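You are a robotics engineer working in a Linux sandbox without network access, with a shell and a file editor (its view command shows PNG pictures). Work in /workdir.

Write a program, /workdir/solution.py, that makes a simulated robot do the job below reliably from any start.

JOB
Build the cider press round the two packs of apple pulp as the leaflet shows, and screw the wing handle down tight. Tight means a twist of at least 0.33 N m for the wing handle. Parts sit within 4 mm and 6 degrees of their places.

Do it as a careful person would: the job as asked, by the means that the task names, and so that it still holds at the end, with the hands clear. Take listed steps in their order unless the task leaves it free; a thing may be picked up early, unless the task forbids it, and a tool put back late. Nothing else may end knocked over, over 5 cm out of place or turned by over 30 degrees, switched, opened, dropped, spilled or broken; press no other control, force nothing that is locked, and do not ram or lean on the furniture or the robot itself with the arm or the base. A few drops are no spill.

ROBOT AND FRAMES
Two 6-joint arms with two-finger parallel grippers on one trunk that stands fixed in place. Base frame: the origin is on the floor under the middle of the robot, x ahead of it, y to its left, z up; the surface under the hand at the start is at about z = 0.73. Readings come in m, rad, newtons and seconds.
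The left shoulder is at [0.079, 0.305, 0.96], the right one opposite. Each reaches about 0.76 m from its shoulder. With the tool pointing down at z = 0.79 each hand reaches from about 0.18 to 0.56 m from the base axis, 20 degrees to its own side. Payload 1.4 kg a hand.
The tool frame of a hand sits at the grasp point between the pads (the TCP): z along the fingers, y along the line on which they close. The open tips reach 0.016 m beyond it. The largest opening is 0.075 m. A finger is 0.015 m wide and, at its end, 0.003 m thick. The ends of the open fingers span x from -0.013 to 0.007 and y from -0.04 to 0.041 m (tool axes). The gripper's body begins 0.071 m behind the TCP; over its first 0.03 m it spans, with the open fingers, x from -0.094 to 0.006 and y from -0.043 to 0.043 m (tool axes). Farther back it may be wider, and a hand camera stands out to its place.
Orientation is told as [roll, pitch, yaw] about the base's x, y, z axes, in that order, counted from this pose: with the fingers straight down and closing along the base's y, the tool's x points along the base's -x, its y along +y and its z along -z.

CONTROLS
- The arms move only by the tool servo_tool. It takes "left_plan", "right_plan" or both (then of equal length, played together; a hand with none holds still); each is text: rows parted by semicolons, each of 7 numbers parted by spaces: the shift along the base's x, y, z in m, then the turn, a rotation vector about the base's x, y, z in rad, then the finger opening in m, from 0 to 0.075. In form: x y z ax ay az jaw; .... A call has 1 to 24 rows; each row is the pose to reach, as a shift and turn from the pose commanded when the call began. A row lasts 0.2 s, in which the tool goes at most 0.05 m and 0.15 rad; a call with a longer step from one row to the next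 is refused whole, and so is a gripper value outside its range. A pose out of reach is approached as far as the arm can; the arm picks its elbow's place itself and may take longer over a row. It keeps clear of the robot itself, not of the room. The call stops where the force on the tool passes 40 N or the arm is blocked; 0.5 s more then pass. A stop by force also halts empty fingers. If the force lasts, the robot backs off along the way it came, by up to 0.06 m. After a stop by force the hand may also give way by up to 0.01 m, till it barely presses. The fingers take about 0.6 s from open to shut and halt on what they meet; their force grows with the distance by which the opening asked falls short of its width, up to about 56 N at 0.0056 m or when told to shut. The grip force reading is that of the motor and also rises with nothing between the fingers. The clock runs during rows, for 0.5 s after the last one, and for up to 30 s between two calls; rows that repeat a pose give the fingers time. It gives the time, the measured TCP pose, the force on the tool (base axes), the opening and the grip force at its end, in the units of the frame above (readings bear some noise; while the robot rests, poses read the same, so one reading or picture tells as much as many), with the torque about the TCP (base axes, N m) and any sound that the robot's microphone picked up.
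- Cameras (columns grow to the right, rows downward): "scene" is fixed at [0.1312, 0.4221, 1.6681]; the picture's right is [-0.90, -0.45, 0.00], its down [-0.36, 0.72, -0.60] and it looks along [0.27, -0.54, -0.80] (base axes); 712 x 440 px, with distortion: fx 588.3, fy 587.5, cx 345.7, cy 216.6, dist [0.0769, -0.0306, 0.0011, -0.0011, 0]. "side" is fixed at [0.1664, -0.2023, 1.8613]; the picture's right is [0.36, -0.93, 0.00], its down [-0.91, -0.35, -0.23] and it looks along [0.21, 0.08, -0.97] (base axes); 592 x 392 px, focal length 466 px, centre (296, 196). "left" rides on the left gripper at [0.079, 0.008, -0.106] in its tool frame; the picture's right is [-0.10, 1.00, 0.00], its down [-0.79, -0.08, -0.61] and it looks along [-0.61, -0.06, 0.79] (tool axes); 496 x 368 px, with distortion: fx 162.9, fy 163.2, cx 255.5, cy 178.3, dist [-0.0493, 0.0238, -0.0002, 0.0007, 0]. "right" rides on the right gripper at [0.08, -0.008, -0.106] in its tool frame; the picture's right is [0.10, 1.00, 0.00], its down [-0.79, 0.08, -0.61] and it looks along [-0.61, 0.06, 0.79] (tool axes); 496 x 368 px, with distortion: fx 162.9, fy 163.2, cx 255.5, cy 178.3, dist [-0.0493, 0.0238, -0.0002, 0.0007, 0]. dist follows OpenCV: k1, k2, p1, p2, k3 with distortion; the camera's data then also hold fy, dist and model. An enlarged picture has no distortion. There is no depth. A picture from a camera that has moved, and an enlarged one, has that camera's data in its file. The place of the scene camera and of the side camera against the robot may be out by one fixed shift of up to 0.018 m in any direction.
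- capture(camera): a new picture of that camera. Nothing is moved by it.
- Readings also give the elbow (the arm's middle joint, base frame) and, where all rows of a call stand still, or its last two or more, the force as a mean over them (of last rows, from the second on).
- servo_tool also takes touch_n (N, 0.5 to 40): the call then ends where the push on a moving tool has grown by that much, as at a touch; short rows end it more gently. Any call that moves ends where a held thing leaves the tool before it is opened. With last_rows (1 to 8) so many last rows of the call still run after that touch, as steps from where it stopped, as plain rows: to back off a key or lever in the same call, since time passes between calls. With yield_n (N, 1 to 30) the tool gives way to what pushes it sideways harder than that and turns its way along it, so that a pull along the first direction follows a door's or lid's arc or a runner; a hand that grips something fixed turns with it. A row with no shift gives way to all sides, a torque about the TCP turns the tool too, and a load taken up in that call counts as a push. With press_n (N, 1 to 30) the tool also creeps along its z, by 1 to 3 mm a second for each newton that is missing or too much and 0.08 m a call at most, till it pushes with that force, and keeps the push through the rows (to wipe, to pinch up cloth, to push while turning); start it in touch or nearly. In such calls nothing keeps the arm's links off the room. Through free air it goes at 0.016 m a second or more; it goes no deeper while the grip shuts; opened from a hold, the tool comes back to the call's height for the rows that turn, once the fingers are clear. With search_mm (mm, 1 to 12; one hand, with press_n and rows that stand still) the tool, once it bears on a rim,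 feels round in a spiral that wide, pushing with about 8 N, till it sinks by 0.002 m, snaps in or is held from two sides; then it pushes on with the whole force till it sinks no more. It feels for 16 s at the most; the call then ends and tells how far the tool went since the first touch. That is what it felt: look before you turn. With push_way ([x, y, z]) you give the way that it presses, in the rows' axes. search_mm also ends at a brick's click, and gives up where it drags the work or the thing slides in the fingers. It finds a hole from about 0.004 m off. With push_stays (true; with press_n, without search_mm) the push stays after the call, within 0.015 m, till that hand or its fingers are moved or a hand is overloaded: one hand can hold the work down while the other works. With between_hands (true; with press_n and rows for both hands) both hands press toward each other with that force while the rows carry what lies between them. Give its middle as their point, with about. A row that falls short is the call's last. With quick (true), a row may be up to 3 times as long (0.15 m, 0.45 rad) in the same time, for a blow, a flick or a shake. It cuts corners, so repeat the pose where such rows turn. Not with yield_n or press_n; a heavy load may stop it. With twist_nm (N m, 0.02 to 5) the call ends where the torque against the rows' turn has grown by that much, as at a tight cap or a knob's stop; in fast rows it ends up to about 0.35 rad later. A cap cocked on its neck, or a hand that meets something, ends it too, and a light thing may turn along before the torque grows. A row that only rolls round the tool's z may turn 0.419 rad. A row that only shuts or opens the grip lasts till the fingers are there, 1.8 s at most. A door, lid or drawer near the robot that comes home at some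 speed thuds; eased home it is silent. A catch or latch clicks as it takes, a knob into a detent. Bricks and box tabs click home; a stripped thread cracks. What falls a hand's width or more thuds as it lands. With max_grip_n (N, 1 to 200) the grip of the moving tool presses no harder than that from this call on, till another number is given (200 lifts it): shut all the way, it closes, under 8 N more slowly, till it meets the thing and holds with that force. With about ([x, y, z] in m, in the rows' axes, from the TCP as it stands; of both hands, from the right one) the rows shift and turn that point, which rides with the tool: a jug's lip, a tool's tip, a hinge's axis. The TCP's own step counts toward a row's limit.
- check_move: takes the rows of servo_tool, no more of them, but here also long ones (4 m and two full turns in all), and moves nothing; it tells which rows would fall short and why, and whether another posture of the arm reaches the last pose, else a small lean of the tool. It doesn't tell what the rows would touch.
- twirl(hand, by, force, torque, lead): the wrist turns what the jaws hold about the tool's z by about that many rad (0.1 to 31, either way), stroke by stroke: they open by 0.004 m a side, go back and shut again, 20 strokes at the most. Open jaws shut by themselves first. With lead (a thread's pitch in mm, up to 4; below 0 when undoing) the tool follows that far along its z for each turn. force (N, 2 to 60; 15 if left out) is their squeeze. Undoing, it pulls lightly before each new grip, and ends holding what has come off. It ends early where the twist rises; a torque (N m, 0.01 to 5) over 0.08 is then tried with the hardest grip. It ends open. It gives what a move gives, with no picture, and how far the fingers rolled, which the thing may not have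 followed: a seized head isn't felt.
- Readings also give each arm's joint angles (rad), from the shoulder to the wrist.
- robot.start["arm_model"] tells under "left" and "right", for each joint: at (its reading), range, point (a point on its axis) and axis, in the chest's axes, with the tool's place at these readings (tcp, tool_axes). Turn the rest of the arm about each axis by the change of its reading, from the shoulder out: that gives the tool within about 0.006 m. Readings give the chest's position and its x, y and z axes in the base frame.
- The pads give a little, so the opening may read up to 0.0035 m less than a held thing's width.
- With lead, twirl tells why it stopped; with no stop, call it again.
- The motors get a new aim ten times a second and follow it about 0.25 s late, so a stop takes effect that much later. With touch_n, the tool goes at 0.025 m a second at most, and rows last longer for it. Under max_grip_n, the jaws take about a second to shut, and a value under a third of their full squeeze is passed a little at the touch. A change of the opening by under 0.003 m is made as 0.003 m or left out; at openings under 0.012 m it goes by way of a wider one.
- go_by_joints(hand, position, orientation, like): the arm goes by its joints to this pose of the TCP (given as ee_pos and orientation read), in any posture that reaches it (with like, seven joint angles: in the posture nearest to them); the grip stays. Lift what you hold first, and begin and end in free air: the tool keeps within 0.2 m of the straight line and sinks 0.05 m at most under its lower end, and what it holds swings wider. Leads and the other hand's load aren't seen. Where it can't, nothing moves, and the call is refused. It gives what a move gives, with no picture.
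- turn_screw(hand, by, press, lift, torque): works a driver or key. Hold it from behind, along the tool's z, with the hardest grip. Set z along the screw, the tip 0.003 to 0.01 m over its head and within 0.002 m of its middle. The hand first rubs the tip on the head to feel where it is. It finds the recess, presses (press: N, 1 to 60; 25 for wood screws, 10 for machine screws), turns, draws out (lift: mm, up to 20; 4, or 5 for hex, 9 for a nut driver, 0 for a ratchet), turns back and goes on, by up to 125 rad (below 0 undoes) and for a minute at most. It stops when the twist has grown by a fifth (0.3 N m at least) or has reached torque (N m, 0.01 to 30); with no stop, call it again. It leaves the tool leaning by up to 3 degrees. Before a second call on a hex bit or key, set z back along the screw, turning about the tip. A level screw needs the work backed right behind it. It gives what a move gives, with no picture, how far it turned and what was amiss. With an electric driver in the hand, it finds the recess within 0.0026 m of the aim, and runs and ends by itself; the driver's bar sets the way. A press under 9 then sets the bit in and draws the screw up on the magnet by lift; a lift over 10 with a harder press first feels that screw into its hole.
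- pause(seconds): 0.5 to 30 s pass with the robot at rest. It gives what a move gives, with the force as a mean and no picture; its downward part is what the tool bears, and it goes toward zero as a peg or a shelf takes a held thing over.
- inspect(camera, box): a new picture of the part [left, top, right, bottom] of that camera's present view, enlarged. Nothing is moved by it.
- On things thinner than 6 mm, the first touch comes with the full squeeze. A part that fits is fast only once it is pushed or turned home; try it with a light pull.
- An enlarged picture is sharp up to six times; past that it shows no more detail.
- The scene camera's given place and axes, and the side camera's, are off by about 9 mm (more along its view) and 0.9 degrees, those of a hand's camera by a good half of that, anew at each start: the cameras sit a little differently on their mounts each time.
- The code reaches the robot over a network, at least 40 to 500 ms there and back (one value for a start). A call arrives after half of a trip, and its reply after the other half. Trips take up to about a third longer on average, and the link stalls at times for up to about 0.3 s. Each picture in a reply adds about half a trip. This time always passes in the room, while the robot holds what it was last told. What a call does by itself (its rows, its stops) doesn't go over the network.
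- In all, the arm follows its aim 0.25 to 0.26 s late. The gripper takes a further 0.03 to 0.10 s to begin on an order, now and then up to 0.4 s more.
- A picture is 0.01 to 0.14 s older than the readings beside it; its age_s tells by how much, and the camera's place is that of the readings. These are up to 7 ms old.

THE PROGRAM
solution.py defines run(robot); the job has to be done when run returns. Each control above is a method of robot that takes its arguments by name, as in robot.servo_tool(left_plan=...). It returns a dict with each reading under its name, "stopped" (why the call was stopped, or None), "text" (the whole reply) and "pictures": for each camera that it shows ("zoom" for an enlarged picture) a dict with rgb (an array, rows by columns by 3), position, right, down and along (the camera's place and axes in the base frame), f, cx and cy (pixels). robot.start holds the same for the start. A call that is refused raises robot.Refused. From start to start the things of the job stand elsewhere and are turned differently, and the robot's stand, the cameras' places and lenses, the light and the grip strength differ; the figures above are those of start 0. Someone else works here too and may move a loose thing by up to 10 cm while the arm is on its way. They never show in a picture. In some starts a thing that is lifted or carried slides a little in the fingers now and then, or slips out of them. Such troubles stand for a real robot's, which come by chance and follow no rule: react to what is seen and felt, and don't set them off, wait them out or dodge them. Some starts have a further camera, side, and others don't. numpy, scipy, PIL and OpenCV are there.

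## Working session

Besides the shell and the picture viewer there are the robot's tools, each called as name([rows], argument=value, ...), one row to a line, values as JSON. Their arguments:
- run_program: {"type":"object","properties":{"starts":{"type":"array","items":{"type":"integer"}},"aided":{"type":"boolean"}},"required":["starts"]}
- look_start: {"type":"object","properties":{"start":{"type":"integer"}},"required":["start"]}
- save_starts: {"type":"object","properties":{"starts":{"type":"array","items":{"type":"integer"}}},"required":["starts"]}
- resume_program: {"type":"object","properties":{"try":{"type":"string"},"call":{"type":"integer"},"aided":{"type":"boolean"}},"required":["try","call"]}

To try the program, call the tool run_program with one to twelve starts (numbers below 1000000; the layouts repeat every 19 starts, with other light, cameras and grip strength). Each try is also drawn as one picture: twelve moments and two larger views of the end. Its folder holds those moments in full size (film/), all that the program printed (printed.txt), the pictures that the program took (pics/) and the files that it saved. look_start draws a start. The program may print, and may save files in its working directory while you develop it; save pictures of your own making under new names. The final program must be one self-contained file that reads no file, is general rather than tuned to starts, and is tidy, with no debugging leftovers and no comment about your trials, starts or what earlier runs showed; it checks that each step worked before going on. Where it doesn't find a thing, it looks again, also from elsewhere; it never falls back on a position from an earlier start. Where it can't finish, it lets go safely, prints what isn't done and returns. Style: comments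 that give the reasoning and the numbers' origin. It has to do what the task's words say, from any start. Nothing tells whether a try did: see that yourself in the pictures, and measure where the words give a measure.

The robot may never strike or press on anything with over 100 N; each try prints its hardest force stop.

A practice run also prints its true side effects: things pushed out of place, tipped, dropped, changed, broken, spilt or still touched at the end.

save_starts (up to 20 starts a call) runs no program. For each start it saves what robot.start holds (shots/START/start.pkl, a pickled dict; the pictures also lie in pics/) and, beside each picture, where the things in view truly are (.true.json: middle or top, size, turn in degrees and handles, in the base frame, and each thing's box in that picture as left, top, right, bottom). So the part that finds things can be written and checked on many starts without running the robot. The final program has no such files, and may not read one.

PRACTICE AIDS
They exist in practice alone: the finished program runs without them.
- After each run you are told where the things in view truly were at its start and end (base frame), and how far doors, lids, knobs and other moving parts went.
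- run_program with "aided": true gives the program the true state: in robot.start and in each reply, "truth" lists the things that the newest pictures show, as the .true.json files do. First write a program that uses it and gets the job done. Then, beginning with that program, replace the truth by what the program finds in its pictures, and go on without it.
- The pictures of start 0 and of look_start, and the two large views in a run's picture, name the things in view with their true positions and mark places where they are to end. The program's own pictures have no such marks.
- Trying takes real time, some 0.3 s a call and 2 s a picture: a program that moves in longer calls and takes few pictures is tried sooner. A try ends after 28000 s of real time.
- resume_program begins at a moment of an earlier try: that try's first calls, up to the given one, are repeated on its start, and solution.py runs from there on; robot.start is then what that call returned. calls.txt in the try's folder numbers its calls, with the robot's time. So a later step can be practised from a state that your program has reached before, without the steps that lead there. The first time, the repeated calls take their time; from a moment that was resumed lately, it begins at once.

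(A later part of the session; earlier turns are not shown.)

```bash
cd /workdir && cat src/g_arm.py src/h_sight.py
```

```text
# ---------------------------------------------------------------------- arms
class Trouble(Exception):
    """A step did not go as planned."""


def room(bodies, obstacles, cap=0.012):
    """For each pose of the moving bodies, the least gap to the obstacles, up to `cap`."""
    boxes = np.array([apply(T, shape.corners) for shape, T in obstacles])
    lows, highs = boxes.min(1), boxes.max(1)
    gaps = np.full(len(bodies[0][1]), cap)
    for shape, poses in bodies:
        extra = MARGINS.get(shape, 0.0)
        box = apply(poses, shape.corners)
        near = ((box.min(1)[:, None] < highs + cap + extra) & (box.max(1)[:, None] > lows - cap - extra)).all(2)
        for k in np.nonzero(near.any(0))[0]:
            rows = np.nonzero(near[:, k] & (gaps > 0))[0]
            if len(rows):
                gaps[rows] = np.minimum(gaps[rows], clearance(shape, poses[rows], *obstacles[k], cap + extra) - extra)
    return gaps


class Arm:
    """One arm: where its tool truly is, and moves to true poses.

    The true joint angles are the read ones plus fixed offsets (the task gives 2
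    to 6 degrees at the tool) plus a sag in proportion to the weight's lever about
    each joint; the swivel, which no weight bears on, lags by its backlash instead.
    The whole arm also stands a little shifted and tilted. What is left
    is play, a twist of the tool that fades as it moves. The read angles in turn
    trail the aim as springs do, and by their friction.
    """

    PLAY = spread6(0.9, 0.17)
    GIVE = 1 / np.array([80, 80, 80, 11, 10, 10])    # rad per N m, from how far the joints trail under a known weight
    HAND_WEIGHT, HAND_CENTRE, BACKLASH = 9.0, np.array([-0.028, 0, -0.1]), 0.002

    def __init__(self, robot, belief, hand):
        self.robot, self.belief, self.hand = robot, belief, hand
        # Offsets, sags, play and stand; means and spreads are from fitting this model to pictures of the pan.
        self.errors = np.r_[np.zeros(6), self.BACKLASH, 0.03, 0.01, 0.05, 0.11, 0.1, np.zeros(12)]
        offsets, sags = [0.012, 0.015, 0.015, 0.065, 0.04, 0.04], [0.0006, 0.015, 0.025, 0.04, 0.04, 0.07]
        self.trim, self.swivel = np.zeros(6), 0.0
        self.slot = belief.enrol(self, np.r_[offsets, sags, self.PLAY, spread6(4, [0.3, 0.7, 0.05])])
        self.foot = pose(None, [SWIVEL_X, SIDE[hand] * SWIVEL_Y, SHOULDER_Z])
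        self.reading = self.held = None
        self.load = 0.0, np.zeros(3)    # the weight that the tool bears, and its centre
        self.read(robot.start)
        self.aim, self.jaw = self.reading, 0.075
        # At the start the TCP is only millimetres off its reading, so the shift all but cancels the offsets there.
        mix = np.eye(24)
        mix[18:21, :6] = -(adjoint(pose(None, -self.T[:3, 3])) @ joint_twists(hand, self.q))[:3]
        belief.cov[self.slot, self.slot] = mix @ belief.cov[self.slot, self.slot] @ mix.T

    def read(self, reply, aims=()):
        self.angles = joints_of(self.hand, reply[self.hand + "_joint angles"])
        turn = Rotation.from_euler("xyz", reply[self.hand + "_orientation"]).as_matrix()
        # The pose and the joint angles are read with separate noise, so their mean is better than either.
        reading = blend(pose(turn @ TOOL_DOWN, reply[self.hand + "_ee_pos"]), fk(self.hand, self.angles), 0.4)
        self.opening = reply[self.hand + "_finger_gap"]
        self.force, self.torque = (np.array(reply[self.hand + key]) for key in ("_wrist_force", "_wrist_torque"))
        if self.reading is not None:
            shift, turn = gap(self.reading, reading)
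            keep = math.exp(-norm(shift) / 0.08 - norm(turn) / 0.4 - 0.06 * (norm(shift) > 0.00025))
            play, cov = slice(self.slot.start + 12, self.slot.start + 18), self.belief.cov
            self.errors[12:18] *= keep
            cov[play] *= keep
            cov[:, play] *= keep
            cov[play, play] += np.diag(self.PLAY ** 2) * (1 - keep ** 2)
        self.reading = reading
        self.swing(ik(self.hand, np.array([*aims, reading]))[0][:, 0])
        self.levers = self.levers_at(self.angles)
        self.residue = inv(fk(self.hand, self.angles)) @ reading
        self.correct(0)

    def swing(self, angles):
        """Follow the swivel's outer side through the motor's angles; it only moves once the backlash is taken up."""
        for angle in [*angles[np.abs(angles - angles[-1]) > 0.015], angles[-1]]:
            self.swivel = np.clip(self.swivel, angle - self.BACKLASH, angle + self.BACKLASH)
        self.slack = (self.swivel - angles[-1]) / self.BACKLASH

    def torques(self, q, force, point, twist=np.zeros(3)):
        """The joint torques with which `point` (tool frame) exerts a force and a twist (base axes)."""
        return joint_twists(self.hand, q).T @ np.r_[force, np.cross(apply(fk(self.hand, q), point), force) + twist]

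    def levers_at(self, q):
        weight, centre = self.load
        levers = self.torques(q, -UP, self.HAND_CENTRE) + self.torques(q, -UP * weight / self.HAND_WEIGHT, centre)
        return np.r_[self.slack, levers[1:]]

    def correct(self, errors):
        self.errors = self.errors + errors
        self.q = self.angles + self.errors[:6] + self.errors[6:12] * self.levers
        self.stand = nudged(self.foot, self.errors[18:]) @ inv(self.foot)
        self.T = nudged(self.tool_at(self.q) @ self.residue, self.errors[12:18])

    def jacobian(self):
        J, twists = np.zeros((6, len(self.belief.cov))), adjoint(self.stand) @ joint_twists(self.hand, self.q)
        J[:, self.slot] = np.c_[twists, twists * self.levers, adjoint(self.T), adjoint(self.stand @ self.foot)]
        return J

    def tool_at(self, q):
        return self.stand @ fk(self.hand, q)

    def solve(self, T):
        """The true joint angles for true tool poses, and their reserve."""
        return ik(self.hand, inv(self.stand) @ T, self.q - self.angles)

    def bodies(self, q=None, opening=None, tool=None):
        """Shapes and poses of the fingers, palm, camera and limbs, now or at other joint angles."""
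        frames = self.stand @ links(self.hand, self.q if q is None else q)
        if tool is None:
            tool = self.T if q is None else frames[..., 6, :, :]
        return (hand_bodies(tool, self.opening if opening is None else opening)
                + [(shape, frames[..., joint, :, :]) for joint, shape in LIMBS])

    def room(self, q, opening, obstacles, cap, load=None):
        """For each posture, the least gap to the obstacles and to the arm's own root; `load` is a shape and its grip."""
        bodies = self.bodies(q, np.broadcast_to(opening, len(q)))
        carried = [(load[0], bodies[2][1] @ load[1])] if load else []
        gaps = room(bodies + carried, obstacles, cap)
        for shape, poses in bodies[:4] + carried:
            for own in ((SHOULDER, self.stand @ links(self.hand, q)[:, 0]), bodies[4]):
                gaps = np.minimum(gaps, clearance(shape, poses, *own, cap))
        return gaps

    def command(self, q):
        """The joint aims that, but for friction, hold the load at the true angles q."""
        read = q - self.errors[:6] - self.errors[6:12] * self.levers_at(q - (self.q - self.angles))
        return read + self.GIVE * self.torques(q, UP * self.load[0], self.load[1])

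    def aim_for(self, T, force=np.zeros(3), point=np.zeros(3), twist=np.zeros(3)):
        """The aim that has the tool at the true pose T, pushing with `force` at `point` and twisting."""
        q = self.solve(T)[0]
        return fk(self.hand, self.command(q) + self.trim + self.GIVE * self.torques(q, force, point, twist))

    def retrim(self):
        """In free air, put down to friction whatever the tool now trails its aim."""
        self.trim = np.clip(ik(self.hand, self.aim)[0] - self.command(self.solve(self.T)[0]), -0.04, 0.04)

    def run(self, aims, **options):
        """Command a row for each of `aims`; returns why it stopped, or None."""
        for k in range(0, len(aims), 24):
            rows = [np.r_[np.concatenate(gap(self.aim, T)), self.jaw] for T in aims[k:k + 24]]
            plan = "; ".join(" ".join(f"{value:.5f}" for value in row) for row in rows)
            reply = self.robot.servo_tool(**{self.hand + "_plan": plan}, **options)
            self.read(reply, [] if reply["stopped"] else aims[k:k + 24])
            stopped = reply["stopped"] or ("out of reach" if f"{self.hand} hand out of reach" in reply["text"] else None)
            self.aim = self.reading if stopped else aims[k:k + 24][-1]
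            if stopped:
                return stopped
        return None

    def paced(self, aims, pace):
        """Rows from the present aim through `aims`, of at most `pace` m and 4 rad a metre of it, easing in and out."""
        aims = [self.aim, *aims]
        steps = [max(norm(d) / pace, norm(w) / min(0.14, 4 * pace + 0.02), 1e-6)
                 for d, w in map(gap, aims, aims[1:])]
        marks = np.r_[0, np.cumsum(steps)]
        n = math.ceil(marks[-1] + (1.0 if marks[-1] > 1 else 0))
        speed = np.ones(n)
        speed[[0, -1]] = 0.5 if n > 2 else 1
        rows = []
        for mark in np.cumsum(speed) / speed.sum() * marks[-1]:
            k = min(np.searchsorted(marks, mark) - 1, len(steps) - 1)
            rows.append(blend(aims[k], aims[k + 1], (mark - marks[k]) / steps[k]))
        return rows

    def move(self, aims, pace):
        # The wrist still creeps for some tenths of a second, which would spoil the next picture.
        stopped = self.run(self.paced(aims, pace) + [aims[-1]] * 2)
        if stopped:
            raise Trouble(f"the {self.hand} arm was stopped: {stopped}")

    def follow(self, path):
        """Go through true joint angles in free air."""
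        self.trim = np.zeros(6)
        self.move([fk(self.hand, self.command(q)) for q in path], 0.03 if self.held else 0.042)

    def line(self, T, pace=0.015, **push):
        """Go straight to the true pose T."""
        shift, turn = gap(self.T, T)
        n = 1 + int(norm(shift) / 0.03 + norm(turn) / 0.2)
        self.move([self.aim_for(blend(self.T, T, (k + 1) / n), **push) for k in range(n)], pace)

    def settle(self, T, within=0.0012, point=np.zeros(3), tries=4):
        """Go straight to T in free air, and on till `point` (tool frame) is `within` of its place."""
        for _ in range(tries):
            self.retrim()
            if norm(apply(self.T, point) - apply(T, point)) < within and norm(gap(self.T, T)[1]) < 8 * within:
                break
            self.line(T)

    def fingers(self, opening):
        self.jaw = min(0.075, max(0.0, opening))
        self.run([self.aim] * 2)

    def release(self):
        """Count the hand as empty."""
        if self.held:
            self.held.attach(None)
        self.held, self.load = None, (0.0, np.zeros(3))


# --------------------------------------------------------------------- sight
class Camera(Frame):
    """A camera, fixed or on an arm. The task gives 9 mm and 0.9 degrees for the former, half for the latter."""

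    def __init__(self, belief, name, picture, arm=None):
        self.name, self.lens = name, View(picture)
        if arm:
            super().__init__(belief, arm, inv(arm.reading) @ self.lens.given, spread6(4, 0.6))
        else:
            super().__init__(belief, None, self.lens.given, spread6([10, 10, 14], 0.9))

    def box_round(self, pts):
        """The part of the picture that holds the points, enlarged six times at the most; None if out of view."""
        pts = apply(inv(self.T), pts)
        px = self.lens.project(pts[pts[:, 2] > 0.02])
        size = np.array([self.lens.width, self.lens.height], float)
        if not self.lens.inside(px).any():
            return None
        low, high = np.clip(px.min(0), 0, size), np.clip(px.max(0), 0, size)
        half = size / 2 * min(1, max(1 / 6, 1.12 * ((high - low) / size).max()))
        middle = np.clip((low + high) / 2, half, size - half)
        return [int(round(v)) for v in np.r_[middle - half, middle + half]]


class Shot(Frame):
    """A picture with the place that its camera had, which later findings still refine."""

    def __init__(self, camera, picture, robot_then):
        super().__init__(camera.belief, camera, np.eye(4), np.zeros(6))
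        self.attach(None)
        self.name, self.view, self.robot_then = camera.name, View(picture), robot_then


class Outline:
    """The edge samples of a shape at pose X (camera frame) that neither it nor `screens` hide."""

    def __init__(self, lens, shape, X, screens=(), most=500):
        self.lens = lens
        points, tangents, stretch, sharp = shape.outline(inv(X)[:3, 3])
        pick = np.linspace(0, len(points) - 1, min(len(points), 2 * most)).astype(int)
        self.points, self.tangents = points[pick], tangents[pick]
        ends = apply(X, sharp[pick])
        ranges = np.linalg.norm(ends, axis=1)
        px, _, length = self.place(X)
        keep = lens.inside(px) & (ends[:, 2] > 0.02) & (length * ranges > 0.25 * lens.focal[0])
        for k, (screen, T) in enumerate([(shape, X), *screens]):
            if keep.any():
                rays = (ends[keep] / ranges[keep, None]) @ T[:3, :3]
                keep[keep] = screen.depth(inv(T)[:3, 3], rays, 0.0006) > ranges[keep] - (0.003 if k else 0.0012)
        self.points, self.tangents = self.points[keep], self.tangents[keep]
        self.count = int(keep.sum())
        self.scale = lens.focal[0] / np.maximum(ends[keep, 2], 0.02)
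        _, index, members = np.unique(stretch[pick][keep], return_inverse=True, return_counts=True)
        # A stretch of edge counts as one measurement, and a short one as less.
        self.share = 1 / np.maximum(members[index], 4)

    def place(self, X):
        """Pixels and normals of the samples at pose X, and how many pixels a metre along the edge makes."""
        px = self.lens.project(apply(X, self.points))
        along = (self.lens.project(apply(X, self.points + 1e-4 * self.tangents)) - px) / 1e-4
        length = np.linalg.norm(along, axis=1) + 1e-9
        return px, along[:, ::-1] * [-1, 1] / length[:, None], length

    def motion(self, X):
        """How the pixels move with a twist of the shape: [sample, 2, 6]."""
        px = self.lens.project(apply(X, self.points))
        moved = np.array([nudged(X, 1e-6 * twist) for twist in np.eye(6)])
        return np.moveaxis(self.lens.project(apply(moved, self.points)) - px, 0, 2) / 1e-6

    def error(self, rough):
        """Spread (px) of a stretch about the model, for a shape that is true to `rough` m."""
        return np.hypot(0.45, rough * self.scale)

    def promise(self, X, rough):
        """The information on the pose that a picture is likely to give, if half of the edges show."""
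        J = np.einsum("nij,ni->nj", self.motion(X), self.place(X)[1])
        return J.T @ (J * (0.5 * self.share / self.error(rough) ** 2)[:, None])


class Fit:
    """The pose of an outline that suits a picture best, from a start and held by a prior at X0."""

    def __init__(self, view, outline, X0, prior, rough, start, gates):
        firmness, error = np.linalg.inv(prior), outline.error(rough)
        X = nudged(X0, start)
        for gate in (*gates, 0, 0):
            gate = np.hypot(gate, np.hypot(0.9, error))
            px, normals, _ = outline.place(X)
            offsets, strengths = view.edges_near(px, normals, int(2.5 * gate.max() + 1))
            strengths = strengths * np.exp(-0.5 * (offsets / gate[:, None]) ** 2)
            best = np.arange(outline.count), strengths.argmax(1)
            miss, match = offsets[best], strengths[best]
            J = np.einsum("nij,ni->nj", outline.motion(X), normals)
            weights = match * outline.share / (gate ** 2 - 0.9 ** 2)
            self.pose, self.info, self.pull = X, J.T @ (J * weights[:, None]), J.T @ (weights * miss)
            away = twist_of(inv(X0) @ X)
            X = nudged(X, np.linalg.solve(self.info + firmness, self.pull - firmness @ away))
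        self.stretches = outline.share.sum()
        self.quality = float(match @ outline.share / self.stretches)
        self.surprise = float(away @ firmness @ away)
        self.merit = 3 * self.quality * min(self.stretches, 40) - self.surprise / 2


def match(view, outline, X0, prior, rough):
    """Fit an outline to a picture; where the prior leaves it more than a few pixels, try many starts."""
    px, normals, _ = outline.place(X0)
    motion = outline.motion(X0)
    across = np.einsum("nij,ni->nj", motion, normals)
    reach = math.sqrt(np.einsum("ni,ij,nj->n", across, prior, across).mean())
    fits = [Fit(view, outline, X0, prior, rough, np.zeros(6), [min(reach, 5), min(reach / 2, 2)])]
    if reach > 2:
        rng = np.random.default_rng(1)
        root = np.linalg.cholesky(prior)
        few = rng.permutation(outline.count)[:160]
        draws = 1.3 * rng.normal(size=(int(min(4000, 300 * reach)), 6))
        blur = min(8, 2 + int(reach / 4))
        while True:
            moved = px[few] + np.einsum("nij,hj->hni", motion[few] @ root, draws)
            scores = view.edge_score(moved, normals[few], blur).mean(1) - 0.002 * (draws ** 2).sum(1)
            draws = draws[np.argsort(-scores)[:25]]
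            if blur <= 1:
                break
            draws = np.vstack([draws, np.repeat(draws, 30, 0) + rng.normal(size=(750, 6)) * min(0.5, blur / reach)])
            blur = int(blur / 1.5)
        tried = [np.zeros(6)]
        for twist in draws @ root.T:
            if len(tried) < 5 and all(np.abs(across @ (twist - other)).mean() > 1.5 for other in tried):
                tried.append(twist)
                fits.append(Fit(view, outline, X0, prior, rough, twist, [3, 2, 1]))
    return max(fits, key=lambda fit: fit.merit)
```

```bash
cd /workdir && cat src/i_cell.py src/j_route.py
```

```text
# ------------------------------------------------------------- the workplace
class Thing(Frame):
    def __init__(self, belief, kind, parent, local, spread):
        super().__init__(belief, parent, local, spread)
        self.kind, self.fitted = kind, False

    @property
    def shape(self):
        return self.kind.shape

    @property
    def name(self):
        return self.kind.name

    @property
    def middle(self):
        return apply(self.T, self.shape.middle)


class Cell:
    """The robot, its cameras and the things before it, as far as they are known."""

    def __init__(self, robot):
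        self.robot, self.belief, self.kinds = robot, Belief(), part_kinds()
        self.arms = {hand: Arm(robot, self.belief, hand) for hand in SIDE}
        self.cameras = {name: Camera(self.belief, name, picture, self.arms.get(name))
                        for name, picture in robot.start["pictures"].items()}
        self.things, self.pan = [], None
        # The table, and the plate and post of the robot's own stand.
        self.fixtures = [(box_shape(0.17, 1.2, -1.2, 1.2, 0.6, TABLE_Z, step=0.5), np.eye(4)),
                         (box_shape(-0.2, 0.168, -0.428, 0.428, 0.8, 0.883, step=0.02), np.eye(4)),
                         (box_shape(-0.17, -0.07, -0.05, 0.05, 0.875, 1.7, step=0.03), np.eye(4))]

    def add(self, kind, parent, local, spread):
        self.things.append(Thing(self.belief, self.kinds[kind], parent, local, spread))
        return self.things[-1]

    def forget(self, thing):
        self.things.remove(thing)
        self.belief.retire(thing)

    def other(self, arm):
        return next(a for a in self.arms.values() if a is not arm)

    def boards(self):
        return [t for t in self.things if t.name in ("board", "rack", "full rack")]

    def front(self):
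        """The table begins at about this x: 50 to 70 mm before the boards."""
        return min((apply(t.T, t.shape.corners)[:, 0].min() for t in self.boards()), default=0.24) - 0.06

    def screens(self, camera, but=None):
        """All that may hide something from a camera or in a shot, in its frame."""
        bodies = [(t.shape, t.T) for t in self.things if t is not but and not isinstance(t.parent, Arm)]
        bodies += camera.robot_then if isinstance(camera, Shot) else self.robot_before(camera)
        to_camera = inv(camera.T)
        return [(shape, to_camera @ T) for shape, T, *owner in bodies + self.fixtures[1:3] if owner != [but]]

    def robot_before(self, camera):
        """The arms and what they hold, but for the camera's own housing."""
        bodies = [(arm.held.shape, arm.held.T, arm.held) for arm in self.arms.values() if arm.held]
        for arm in self.arms.values():
            bodies += [body for body in arm.bodies() if not (arm is camera.parent and body[0] is STALK)]
        return bodies

    def hidden(self, camera, pts):
        """Which of the points the arms hide from a camera, or hid in a shot."""
        rays = pts - camera.T[:3, 3]
        ranges = np.linalg.norm(rays, axis=1)
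        bodies = camera.robot_then if isinstance(camera, Shot) else self.robot_before(camera)
        depths = [shape.depth(apply(inv(T), camera.T[:3, 3]), rays / ranges[:, None] @ T[:3, :3]) for shape, T, *_ in bodies]
        return np.min(depths, 0) < ranges

    def shoot(self, camera, pts=None):
        """Take a picture, enlarged round the points if there are any; None if they are out of view."""
        if pts is None:
            reply = self.robot.capture(camera=camera.name)
        elif box := camera.box_round(pts):
            reply = self.robot.inspect(camera=camera.name, box=box)
        else:
            return None
        return Shot(camera, next(iter(reply["pictures"].values())), self.robot_before(camera))

    def try_fit(self, shot, thing):
        """Fit a thing to a shot; None if too little of it would be in view."""
        X, screens = inv(shot.T) @ thing.T, self.screens(shot, thing)
        outline = Outline(shot.view, thing.shape, X, screens)
        if outline.share.sum() < 3:
            return None
        prior = self.belief.spread(thing, shot) + np.diag(spread6(0.3, 0.1) ** 2)
        fit = match(shot.view, outline, X, prior, thing.kind.rough)
        if np.abs(apply(fit.pose, thing.shape.corners) - apply(X, thing.shape.corners)).max() > 0.006:
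            # So far from where it was expected, other edges of it are in view.
            outline = Outline(shot.view, thing.shape, fit.pose, screens)
            if outline.share.sum() >= 3:
                fit = Fit(shot.view, outline, X, prior, thing.kind.rough, twist_of(inv(X) @ fit.pose), [3, 2, 1])
        fit.good = fit.quality > (0.5 if thing.name == "pan" else 0.4) and fit.surprise < 40
        return fit

    def track(self, shot, thing):
        """Fit a thing to a shot, and take the result in if it is good."""
        fit = self.try_fit(shot, thing)
        if fit and fit.good:
            self.take_in(fit, thing, shot)
        return fit

    def take_in(self, fit, frame, camera):
        # However many edges agree, lens and model leave about 0.1 mm and 0.05 degrees.
        soften = np.linalg.inv(np.eye(6) + fit.info @ np.diag(spread6(0.1, 0.05) ** 2))
        self.belief.fuse(frame, camera, fit.pose, soften @ fit.info, soften @ fit.pull)

    def choose_turn(self, thing, shots, turns):
        """Turn a thing about its z by the one of `turns` (degrees) in which it suits the shots best."""
        def merit(T):
            thing.local = T
            return sum(fit.merit for shot in shots if (fit := self.try_fit(shot, thing)))

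        thing.local = max([thing.local @ pose(rz(a * DEG)) for a in turns], key=merit)

    def look(self, camera, things, pts=None):
        """Take a picture round `pts` (or round the things) and track the things in turn."""
        shot = self.shoot(camera, np.vstack([apply(t.T, t.shape.points) for t in things]) if pts is None else pts)
        if shot is None:
            return {}
        fits = {thing: self.track(shot, thing) for thing in things}
        self.belief.retire(shot)
        return {thing: fit for thing, fit in fits.items() if fit}

    def measure(self, thing, base, point, enough, most=3, also=()):
        """Look from the cameras that tell most, till `point` of a thing is known against `base` to `enough` (m).

        Returns the fits of the thing.
        """
        near = apply(base.T, base.shape.points) if isinstance(base, Thing) else np.zeros((0, 3))
        near = near[np.linalg.norm(near - apply(thing.T, point), axis=1) < 0.07]
        pts = np.vstack([apply(thing.T, thing.shape.points), near])
        things = [t for t in (base, *also, thing) if isinstance(t, Thing)]
        cameras, fits = list(self.cameras.values()), []

        def doubt(cov):
            H = adjoint(pose(None, -point)) @ self.belief.relation(thing, base)
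            spread = H @ cov @ H.T
            return math.sqrt(np.trace(spread[:3, :3]) + 0.025 ** 2 * np.trace(spread[3:, 3:]))

        def promise(camera):
            box, cov = camera.box_round(pts), self.belief.cov
            for t in things if box else ():
                X = inv(camera.T) @ t.T
                outline = Outline(camera.lens.enlarged(box), t.shape, X, self.screens(camera, t), 150)
                if outline.share.sum() >= 3:
                    H, info = self.belief.relation(t, camera), outline.promise(X, t.kind.rough)
                    PH = cov @ H.T
                    cov = cov - PH @ np.linalg.solve(np.eye(6) + info @ H @ PH, info) @ PH.T
            return doubt(cov)

        while cameras and len(fits) < most:
            now, outlook = doubt(self.belief.cov), [promise(camera) for camera in cameras]
            # A fit to the wrong edges may pass as good, but hardly twice, and never as very good.
            sure = sum(1 + (fit.quality > 0.55) for fit in fits if fit.good) >= 2
            if sure and (now < enough or min(outlook) > 0.88 * now):
                break
            fit = self.look(cameras.pop(int(np.argmin(outlook))), things, pts).get(thing)
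            fits += [fit] if fit else []
        return fits

    def find_fingers(self, arm):
        """A hand's camera sits some millimetres off its given place: measure that on the fingers."""
        camera, jaws = self.cameras[arm.hand], finger_shape([1, -1], arm.opening)
        shot = self.shoot(camera, apply(arm.T, jaws.edges[jaws.edges[:, 14] < 2, :3]))
        self.belief.retire(shot)
        X = inv(camera.T) @ arm.T
        prior = self.belief.spread(arm, camera) + np.diag(spread6(0.3, 0.1) ** 2)
        fit = match(shot.view, Outline(shot.view, jaws, X), X, prior, 0.0004)
        if fit.quality > 0.45:
            self.take_in(fit, arm, camera)
        return fit.quality > 0.45

    def obstacles(self, arm=None, skip=()):
        """What `arm` must keep clear of; with no arm, all that stays where it is."""
        bodies = [(t.shape, t.T) for t in self.things if t not in skip and not isinstance(t.parent, Arm)]
        if arm:
            other = self.other(arm)
            bodies += other.bodies() + ([(other.held.shape, other.held.T)] if other.held else [])
        return bodies + self.fixtures
# ------------------------------------------------------------ moving the arms
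LEVERS = np.array([0.5, 0.5, 0.4, 0.28, 0.22, 0.14])    # how far the hand moves, at most, for a rad of each joint


def route(cell, arm, goal):
    """A path of joint angles to `goal` that keeps 14 mm from everything, or what its ends allow; None if none is found.

    It is the shortest way over a roadmap whose legs are only checked when they are wanted.
    """
    obstacles, rng = cell.obstacles(arm), np.random.default_rng(2)

    def gaps(q):
        return arm.room(q, arm.opening, obstacles, 0.015, arm.held and (arm.held.shape, arm.held.local))

    def length(i, j):
        return norm((nodes[i] - nodes[j]) * LEVERS)

    def clear(i, j):
        s = np.linspace(0, 1, 2 + int(length(i, j) / 0.008))
        need = np.full(len(s), 0.014)
        for end, k, away in ((0, i, s), (1, j, 1 - s)):
            if k == end:
                need = np.minimum(need, end_gaps[end] - 0.0015 + 0.06 * away * length(i, j))
        q = nodes[i] + np.outer(s, nodes[j] - nodes[i])
        return all((gaps(q[k::3]) >= need[k::3]).all() for k in range(min(3, len(s))))

    nodes = [arm.q, goal]
    end_gaps, checked = gaps(np.array(nodes)), {}
    lifted = np.array([shifted(arm.tool_at(q), shift) for q in nodes for shift in
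                       [(-back, 0, up) for up in (0.02, 0.05, 0.085, 0.125) for back in (0, 0.04)]])
    q, reserve = arm.solve(lifted)
    nodes += list(q[reserve > 0.02])
    for scatter in (0.0, 0.15, 0.3, 0.5, 0.5):
        if scatter:
            pairs = np.array(nodes)[rng.integers(len(nodes), size=(2, 60))]
            q = pairs[0] + rng.random((60, 1)) * (pairs[1] - pairs[0]) + scatter * rng.normal(size=(60, 6))
            q = q[arm.solve(arm.tool_at(q))[1] > 0.1]
            q = q[np.abs(arm.solve(arm.tool_at(q))[0] - q).max(1) < 1e-6]
            nodes += list(q[gaps(q) >= 0.014][:20]) if len(q) else []
        for _ in range(80):
            queue, reached, path = [(0.0, [0])], set(), None
            while queue and path is None:
                cost, way = heapq.heappop(queue)
                if way[-1] == 1:
                    path = way
                elif way[-1] not in reached:
                    reached.add(way[-1])
                    for k in set(range(len(nodes))) - reached:
                        if checked.get((way[-1], k), True):
                            heapq.heappush(queue, (cost + length(way[-1], k) + 0.01, way + [k]))
            if path is None:
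                break
            for leg in zip(path, path[1:]):
                if leg not in checked:
                    checked[leg] = clear(*leg)
                if not checked[leg]:
                    break
            else:
                return [nodes[i] + s * (nodes[j] - nodes[i]) for i, j in zip(path, path[1:])
                        for s in np.linspace(0, 1, 2 + int(length(i, j) / 0.02))[1:]]
    return None


def travel(cell, arm, T):
    """Take the tool to the pose T, round whatever is in the way."""
    q, reserve = arm.solve(T)
    path = route(cell, arm, q) if reserve > 0 else None
    if path is None:
        raise Trouble(f"no free way for the {arm.hand} arm")
    arm.follow(path)


def good_postures(arm, merit):
    """Joint angles with the hand well over the table, best first by merit(q, frames); drawn at random and refined."""
    rng = np.random.default_rng(3)
    low, high = np.array([-1.3, -1.0, -1.0, -2.0, -1.15, -1.8]), np.array([1.3, 1.4, 1.2, -0.2, 1.15, 1.8])
    q, kept, merits = rng.uniform(low, high, (20000, 6)), np.zeros((0, 6)), np.zeros(0)
    for scatter in (0.2, 0.1, 0):
        frames = arm.stand @ links(arm.hand, q)
        back, reserve = arm.solve(frames[:, 6])
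        up = (frames[:, 6, 2, 3] > TABLE_Z + 0.13) & (frames[:, 6, 0, 3] > 0.1)
        up &= (reserve > 0.12) & (np.abs(back - q).max(1) < 1e-6)
        kept, merits = np.vstack([kept, q[up]]), np.r_[merits, merit(q[up], frames[up])]
        best = np.argsort(-merits)[:1500]
        kept, merits = kept[best], merits[best]
        q = np.clip(np.repeat(kept[:150], 20, 0) + scatter * rng.normal(size=(3000, 6)), low, high)
    return kept


def take_posture(cell, arm, postures, shun=()):
    """Go to the first of the postures that has room, also from the bodies in `shun`, and a way to it."""
    for batch in np.array_split(postures, 30):
        roomy = arm.room(batch, 0.075, cell.obstacles(arm) + list(shun), 0.035) >= 0.035
        for q in batch[roomy][:2]:
            if path := route(cell, arm, q):
                return arm.follow(path)
    raise Trouble(f"no free place for the {arm.hand} arm")


def sight(camera, frames, pts):
    """For each posture, how finely a hand's camera sees level ground at the points (0: not at all), and its places."""
    eyes = frames[:, 6] @ camera.local
    rays = pts - eyes[:, None, :3, 3]
    in_tool, ranges = rays @ frames[:, 6, :3, :3], np.linalg.norm(rays, axis=2)
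    # As the camera sees them, the fingers begin 30 degrees off the tool's z.
    free = camera.lens.inside(camera.lens.project(rays @ eyes[:, :3, :3]), 8) & (-in_tool[..., 0] < 0.55 * in_tool[..., 2])
    steep = np.maximum(-rays[..., 2] / ranges, 0)
    near = max(0.18, 0.6 * norm(np.ptp(pts, axis=0)))
    return free * np.sqrt(steep * near / np.maximum(ranges, near)), eyes[:, :3, 3]


def shadow(cell, frames, pts):
    """For each posture, the share of the fixed cameras' rays to the points that the arm cuts."""
    joints = frames[..., :3, 3][:, [1, 2, 3, 5, 6]]
    knots = np.concatenate([joints, (joints[:, 1:] + joints[:, :-1]) / 2], 1)
    cut = []
    for eye in [camera.T[:3, 3] for camera in cell.cameras.values() if camera.parent is None]:
        rays = (pts - eye) / np.linalg.norm(pts - eye, axis=1, keepdims=True)
        aside = ((knots - eye) ** 2).sum(2)[..., None] - ((knots - eye) @ rays.T) ** 2
        cut.append((aside.min(1) < 0.08 ** 2).mean(1))
    return np.mean(cut, 0)


def vantage(cell, arm, pts, before):
    """Take a hand's camera to where it sees the points well, in another way than in the postures `before`."""
    def merit(q, frames):
        seen, eyes = sight(cell.cameras[arm.hand], frames, pts)
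        merits = seen.mean(1) * (seen > 0).mean(1)
        for old in [arm.q] + before[-6:]:
            eye = (arm.tool_at(old) @ cell.cameras[arm.hand].local)[:3, 3]
            merits *= 1 - np.exp(-((eyes - eye) ** 2).sum(1) / 0.16 ** 2 - ((q - old) ** 2).sum(1) / 3.0 ** 2)
        return merits

    take_posture(cell, arm, good_postures(arm, merit))
    before.append(arm.q)


def park(cell, arm, pts, shun=()):
    """Get an arm out of the way of the work at the points and of the fixed cameras, with its own camera on them."""
    middle = pts.mean(0)

    def merit(q, frames):
        hand = frames[:, 5:, :3, 3]
        away = np.linalg.norm((hand - middle)[..., :2], axis=2).min(1)
        aside = (SIDE[arm.hand] * (hand[..., 1] - middle[1])).min(1)
        near = np.maximum(0.3 - away, 0) + np.maximum(0.25 - aside, 0)
        return sight(cell.cameras[arm.hand], frames, pts)[0].mean(1) - 2 * shadow(cell, frames, pts) - 10 * near

    take_posture(cell, arm, good_postures(arm, merit), shun)
```

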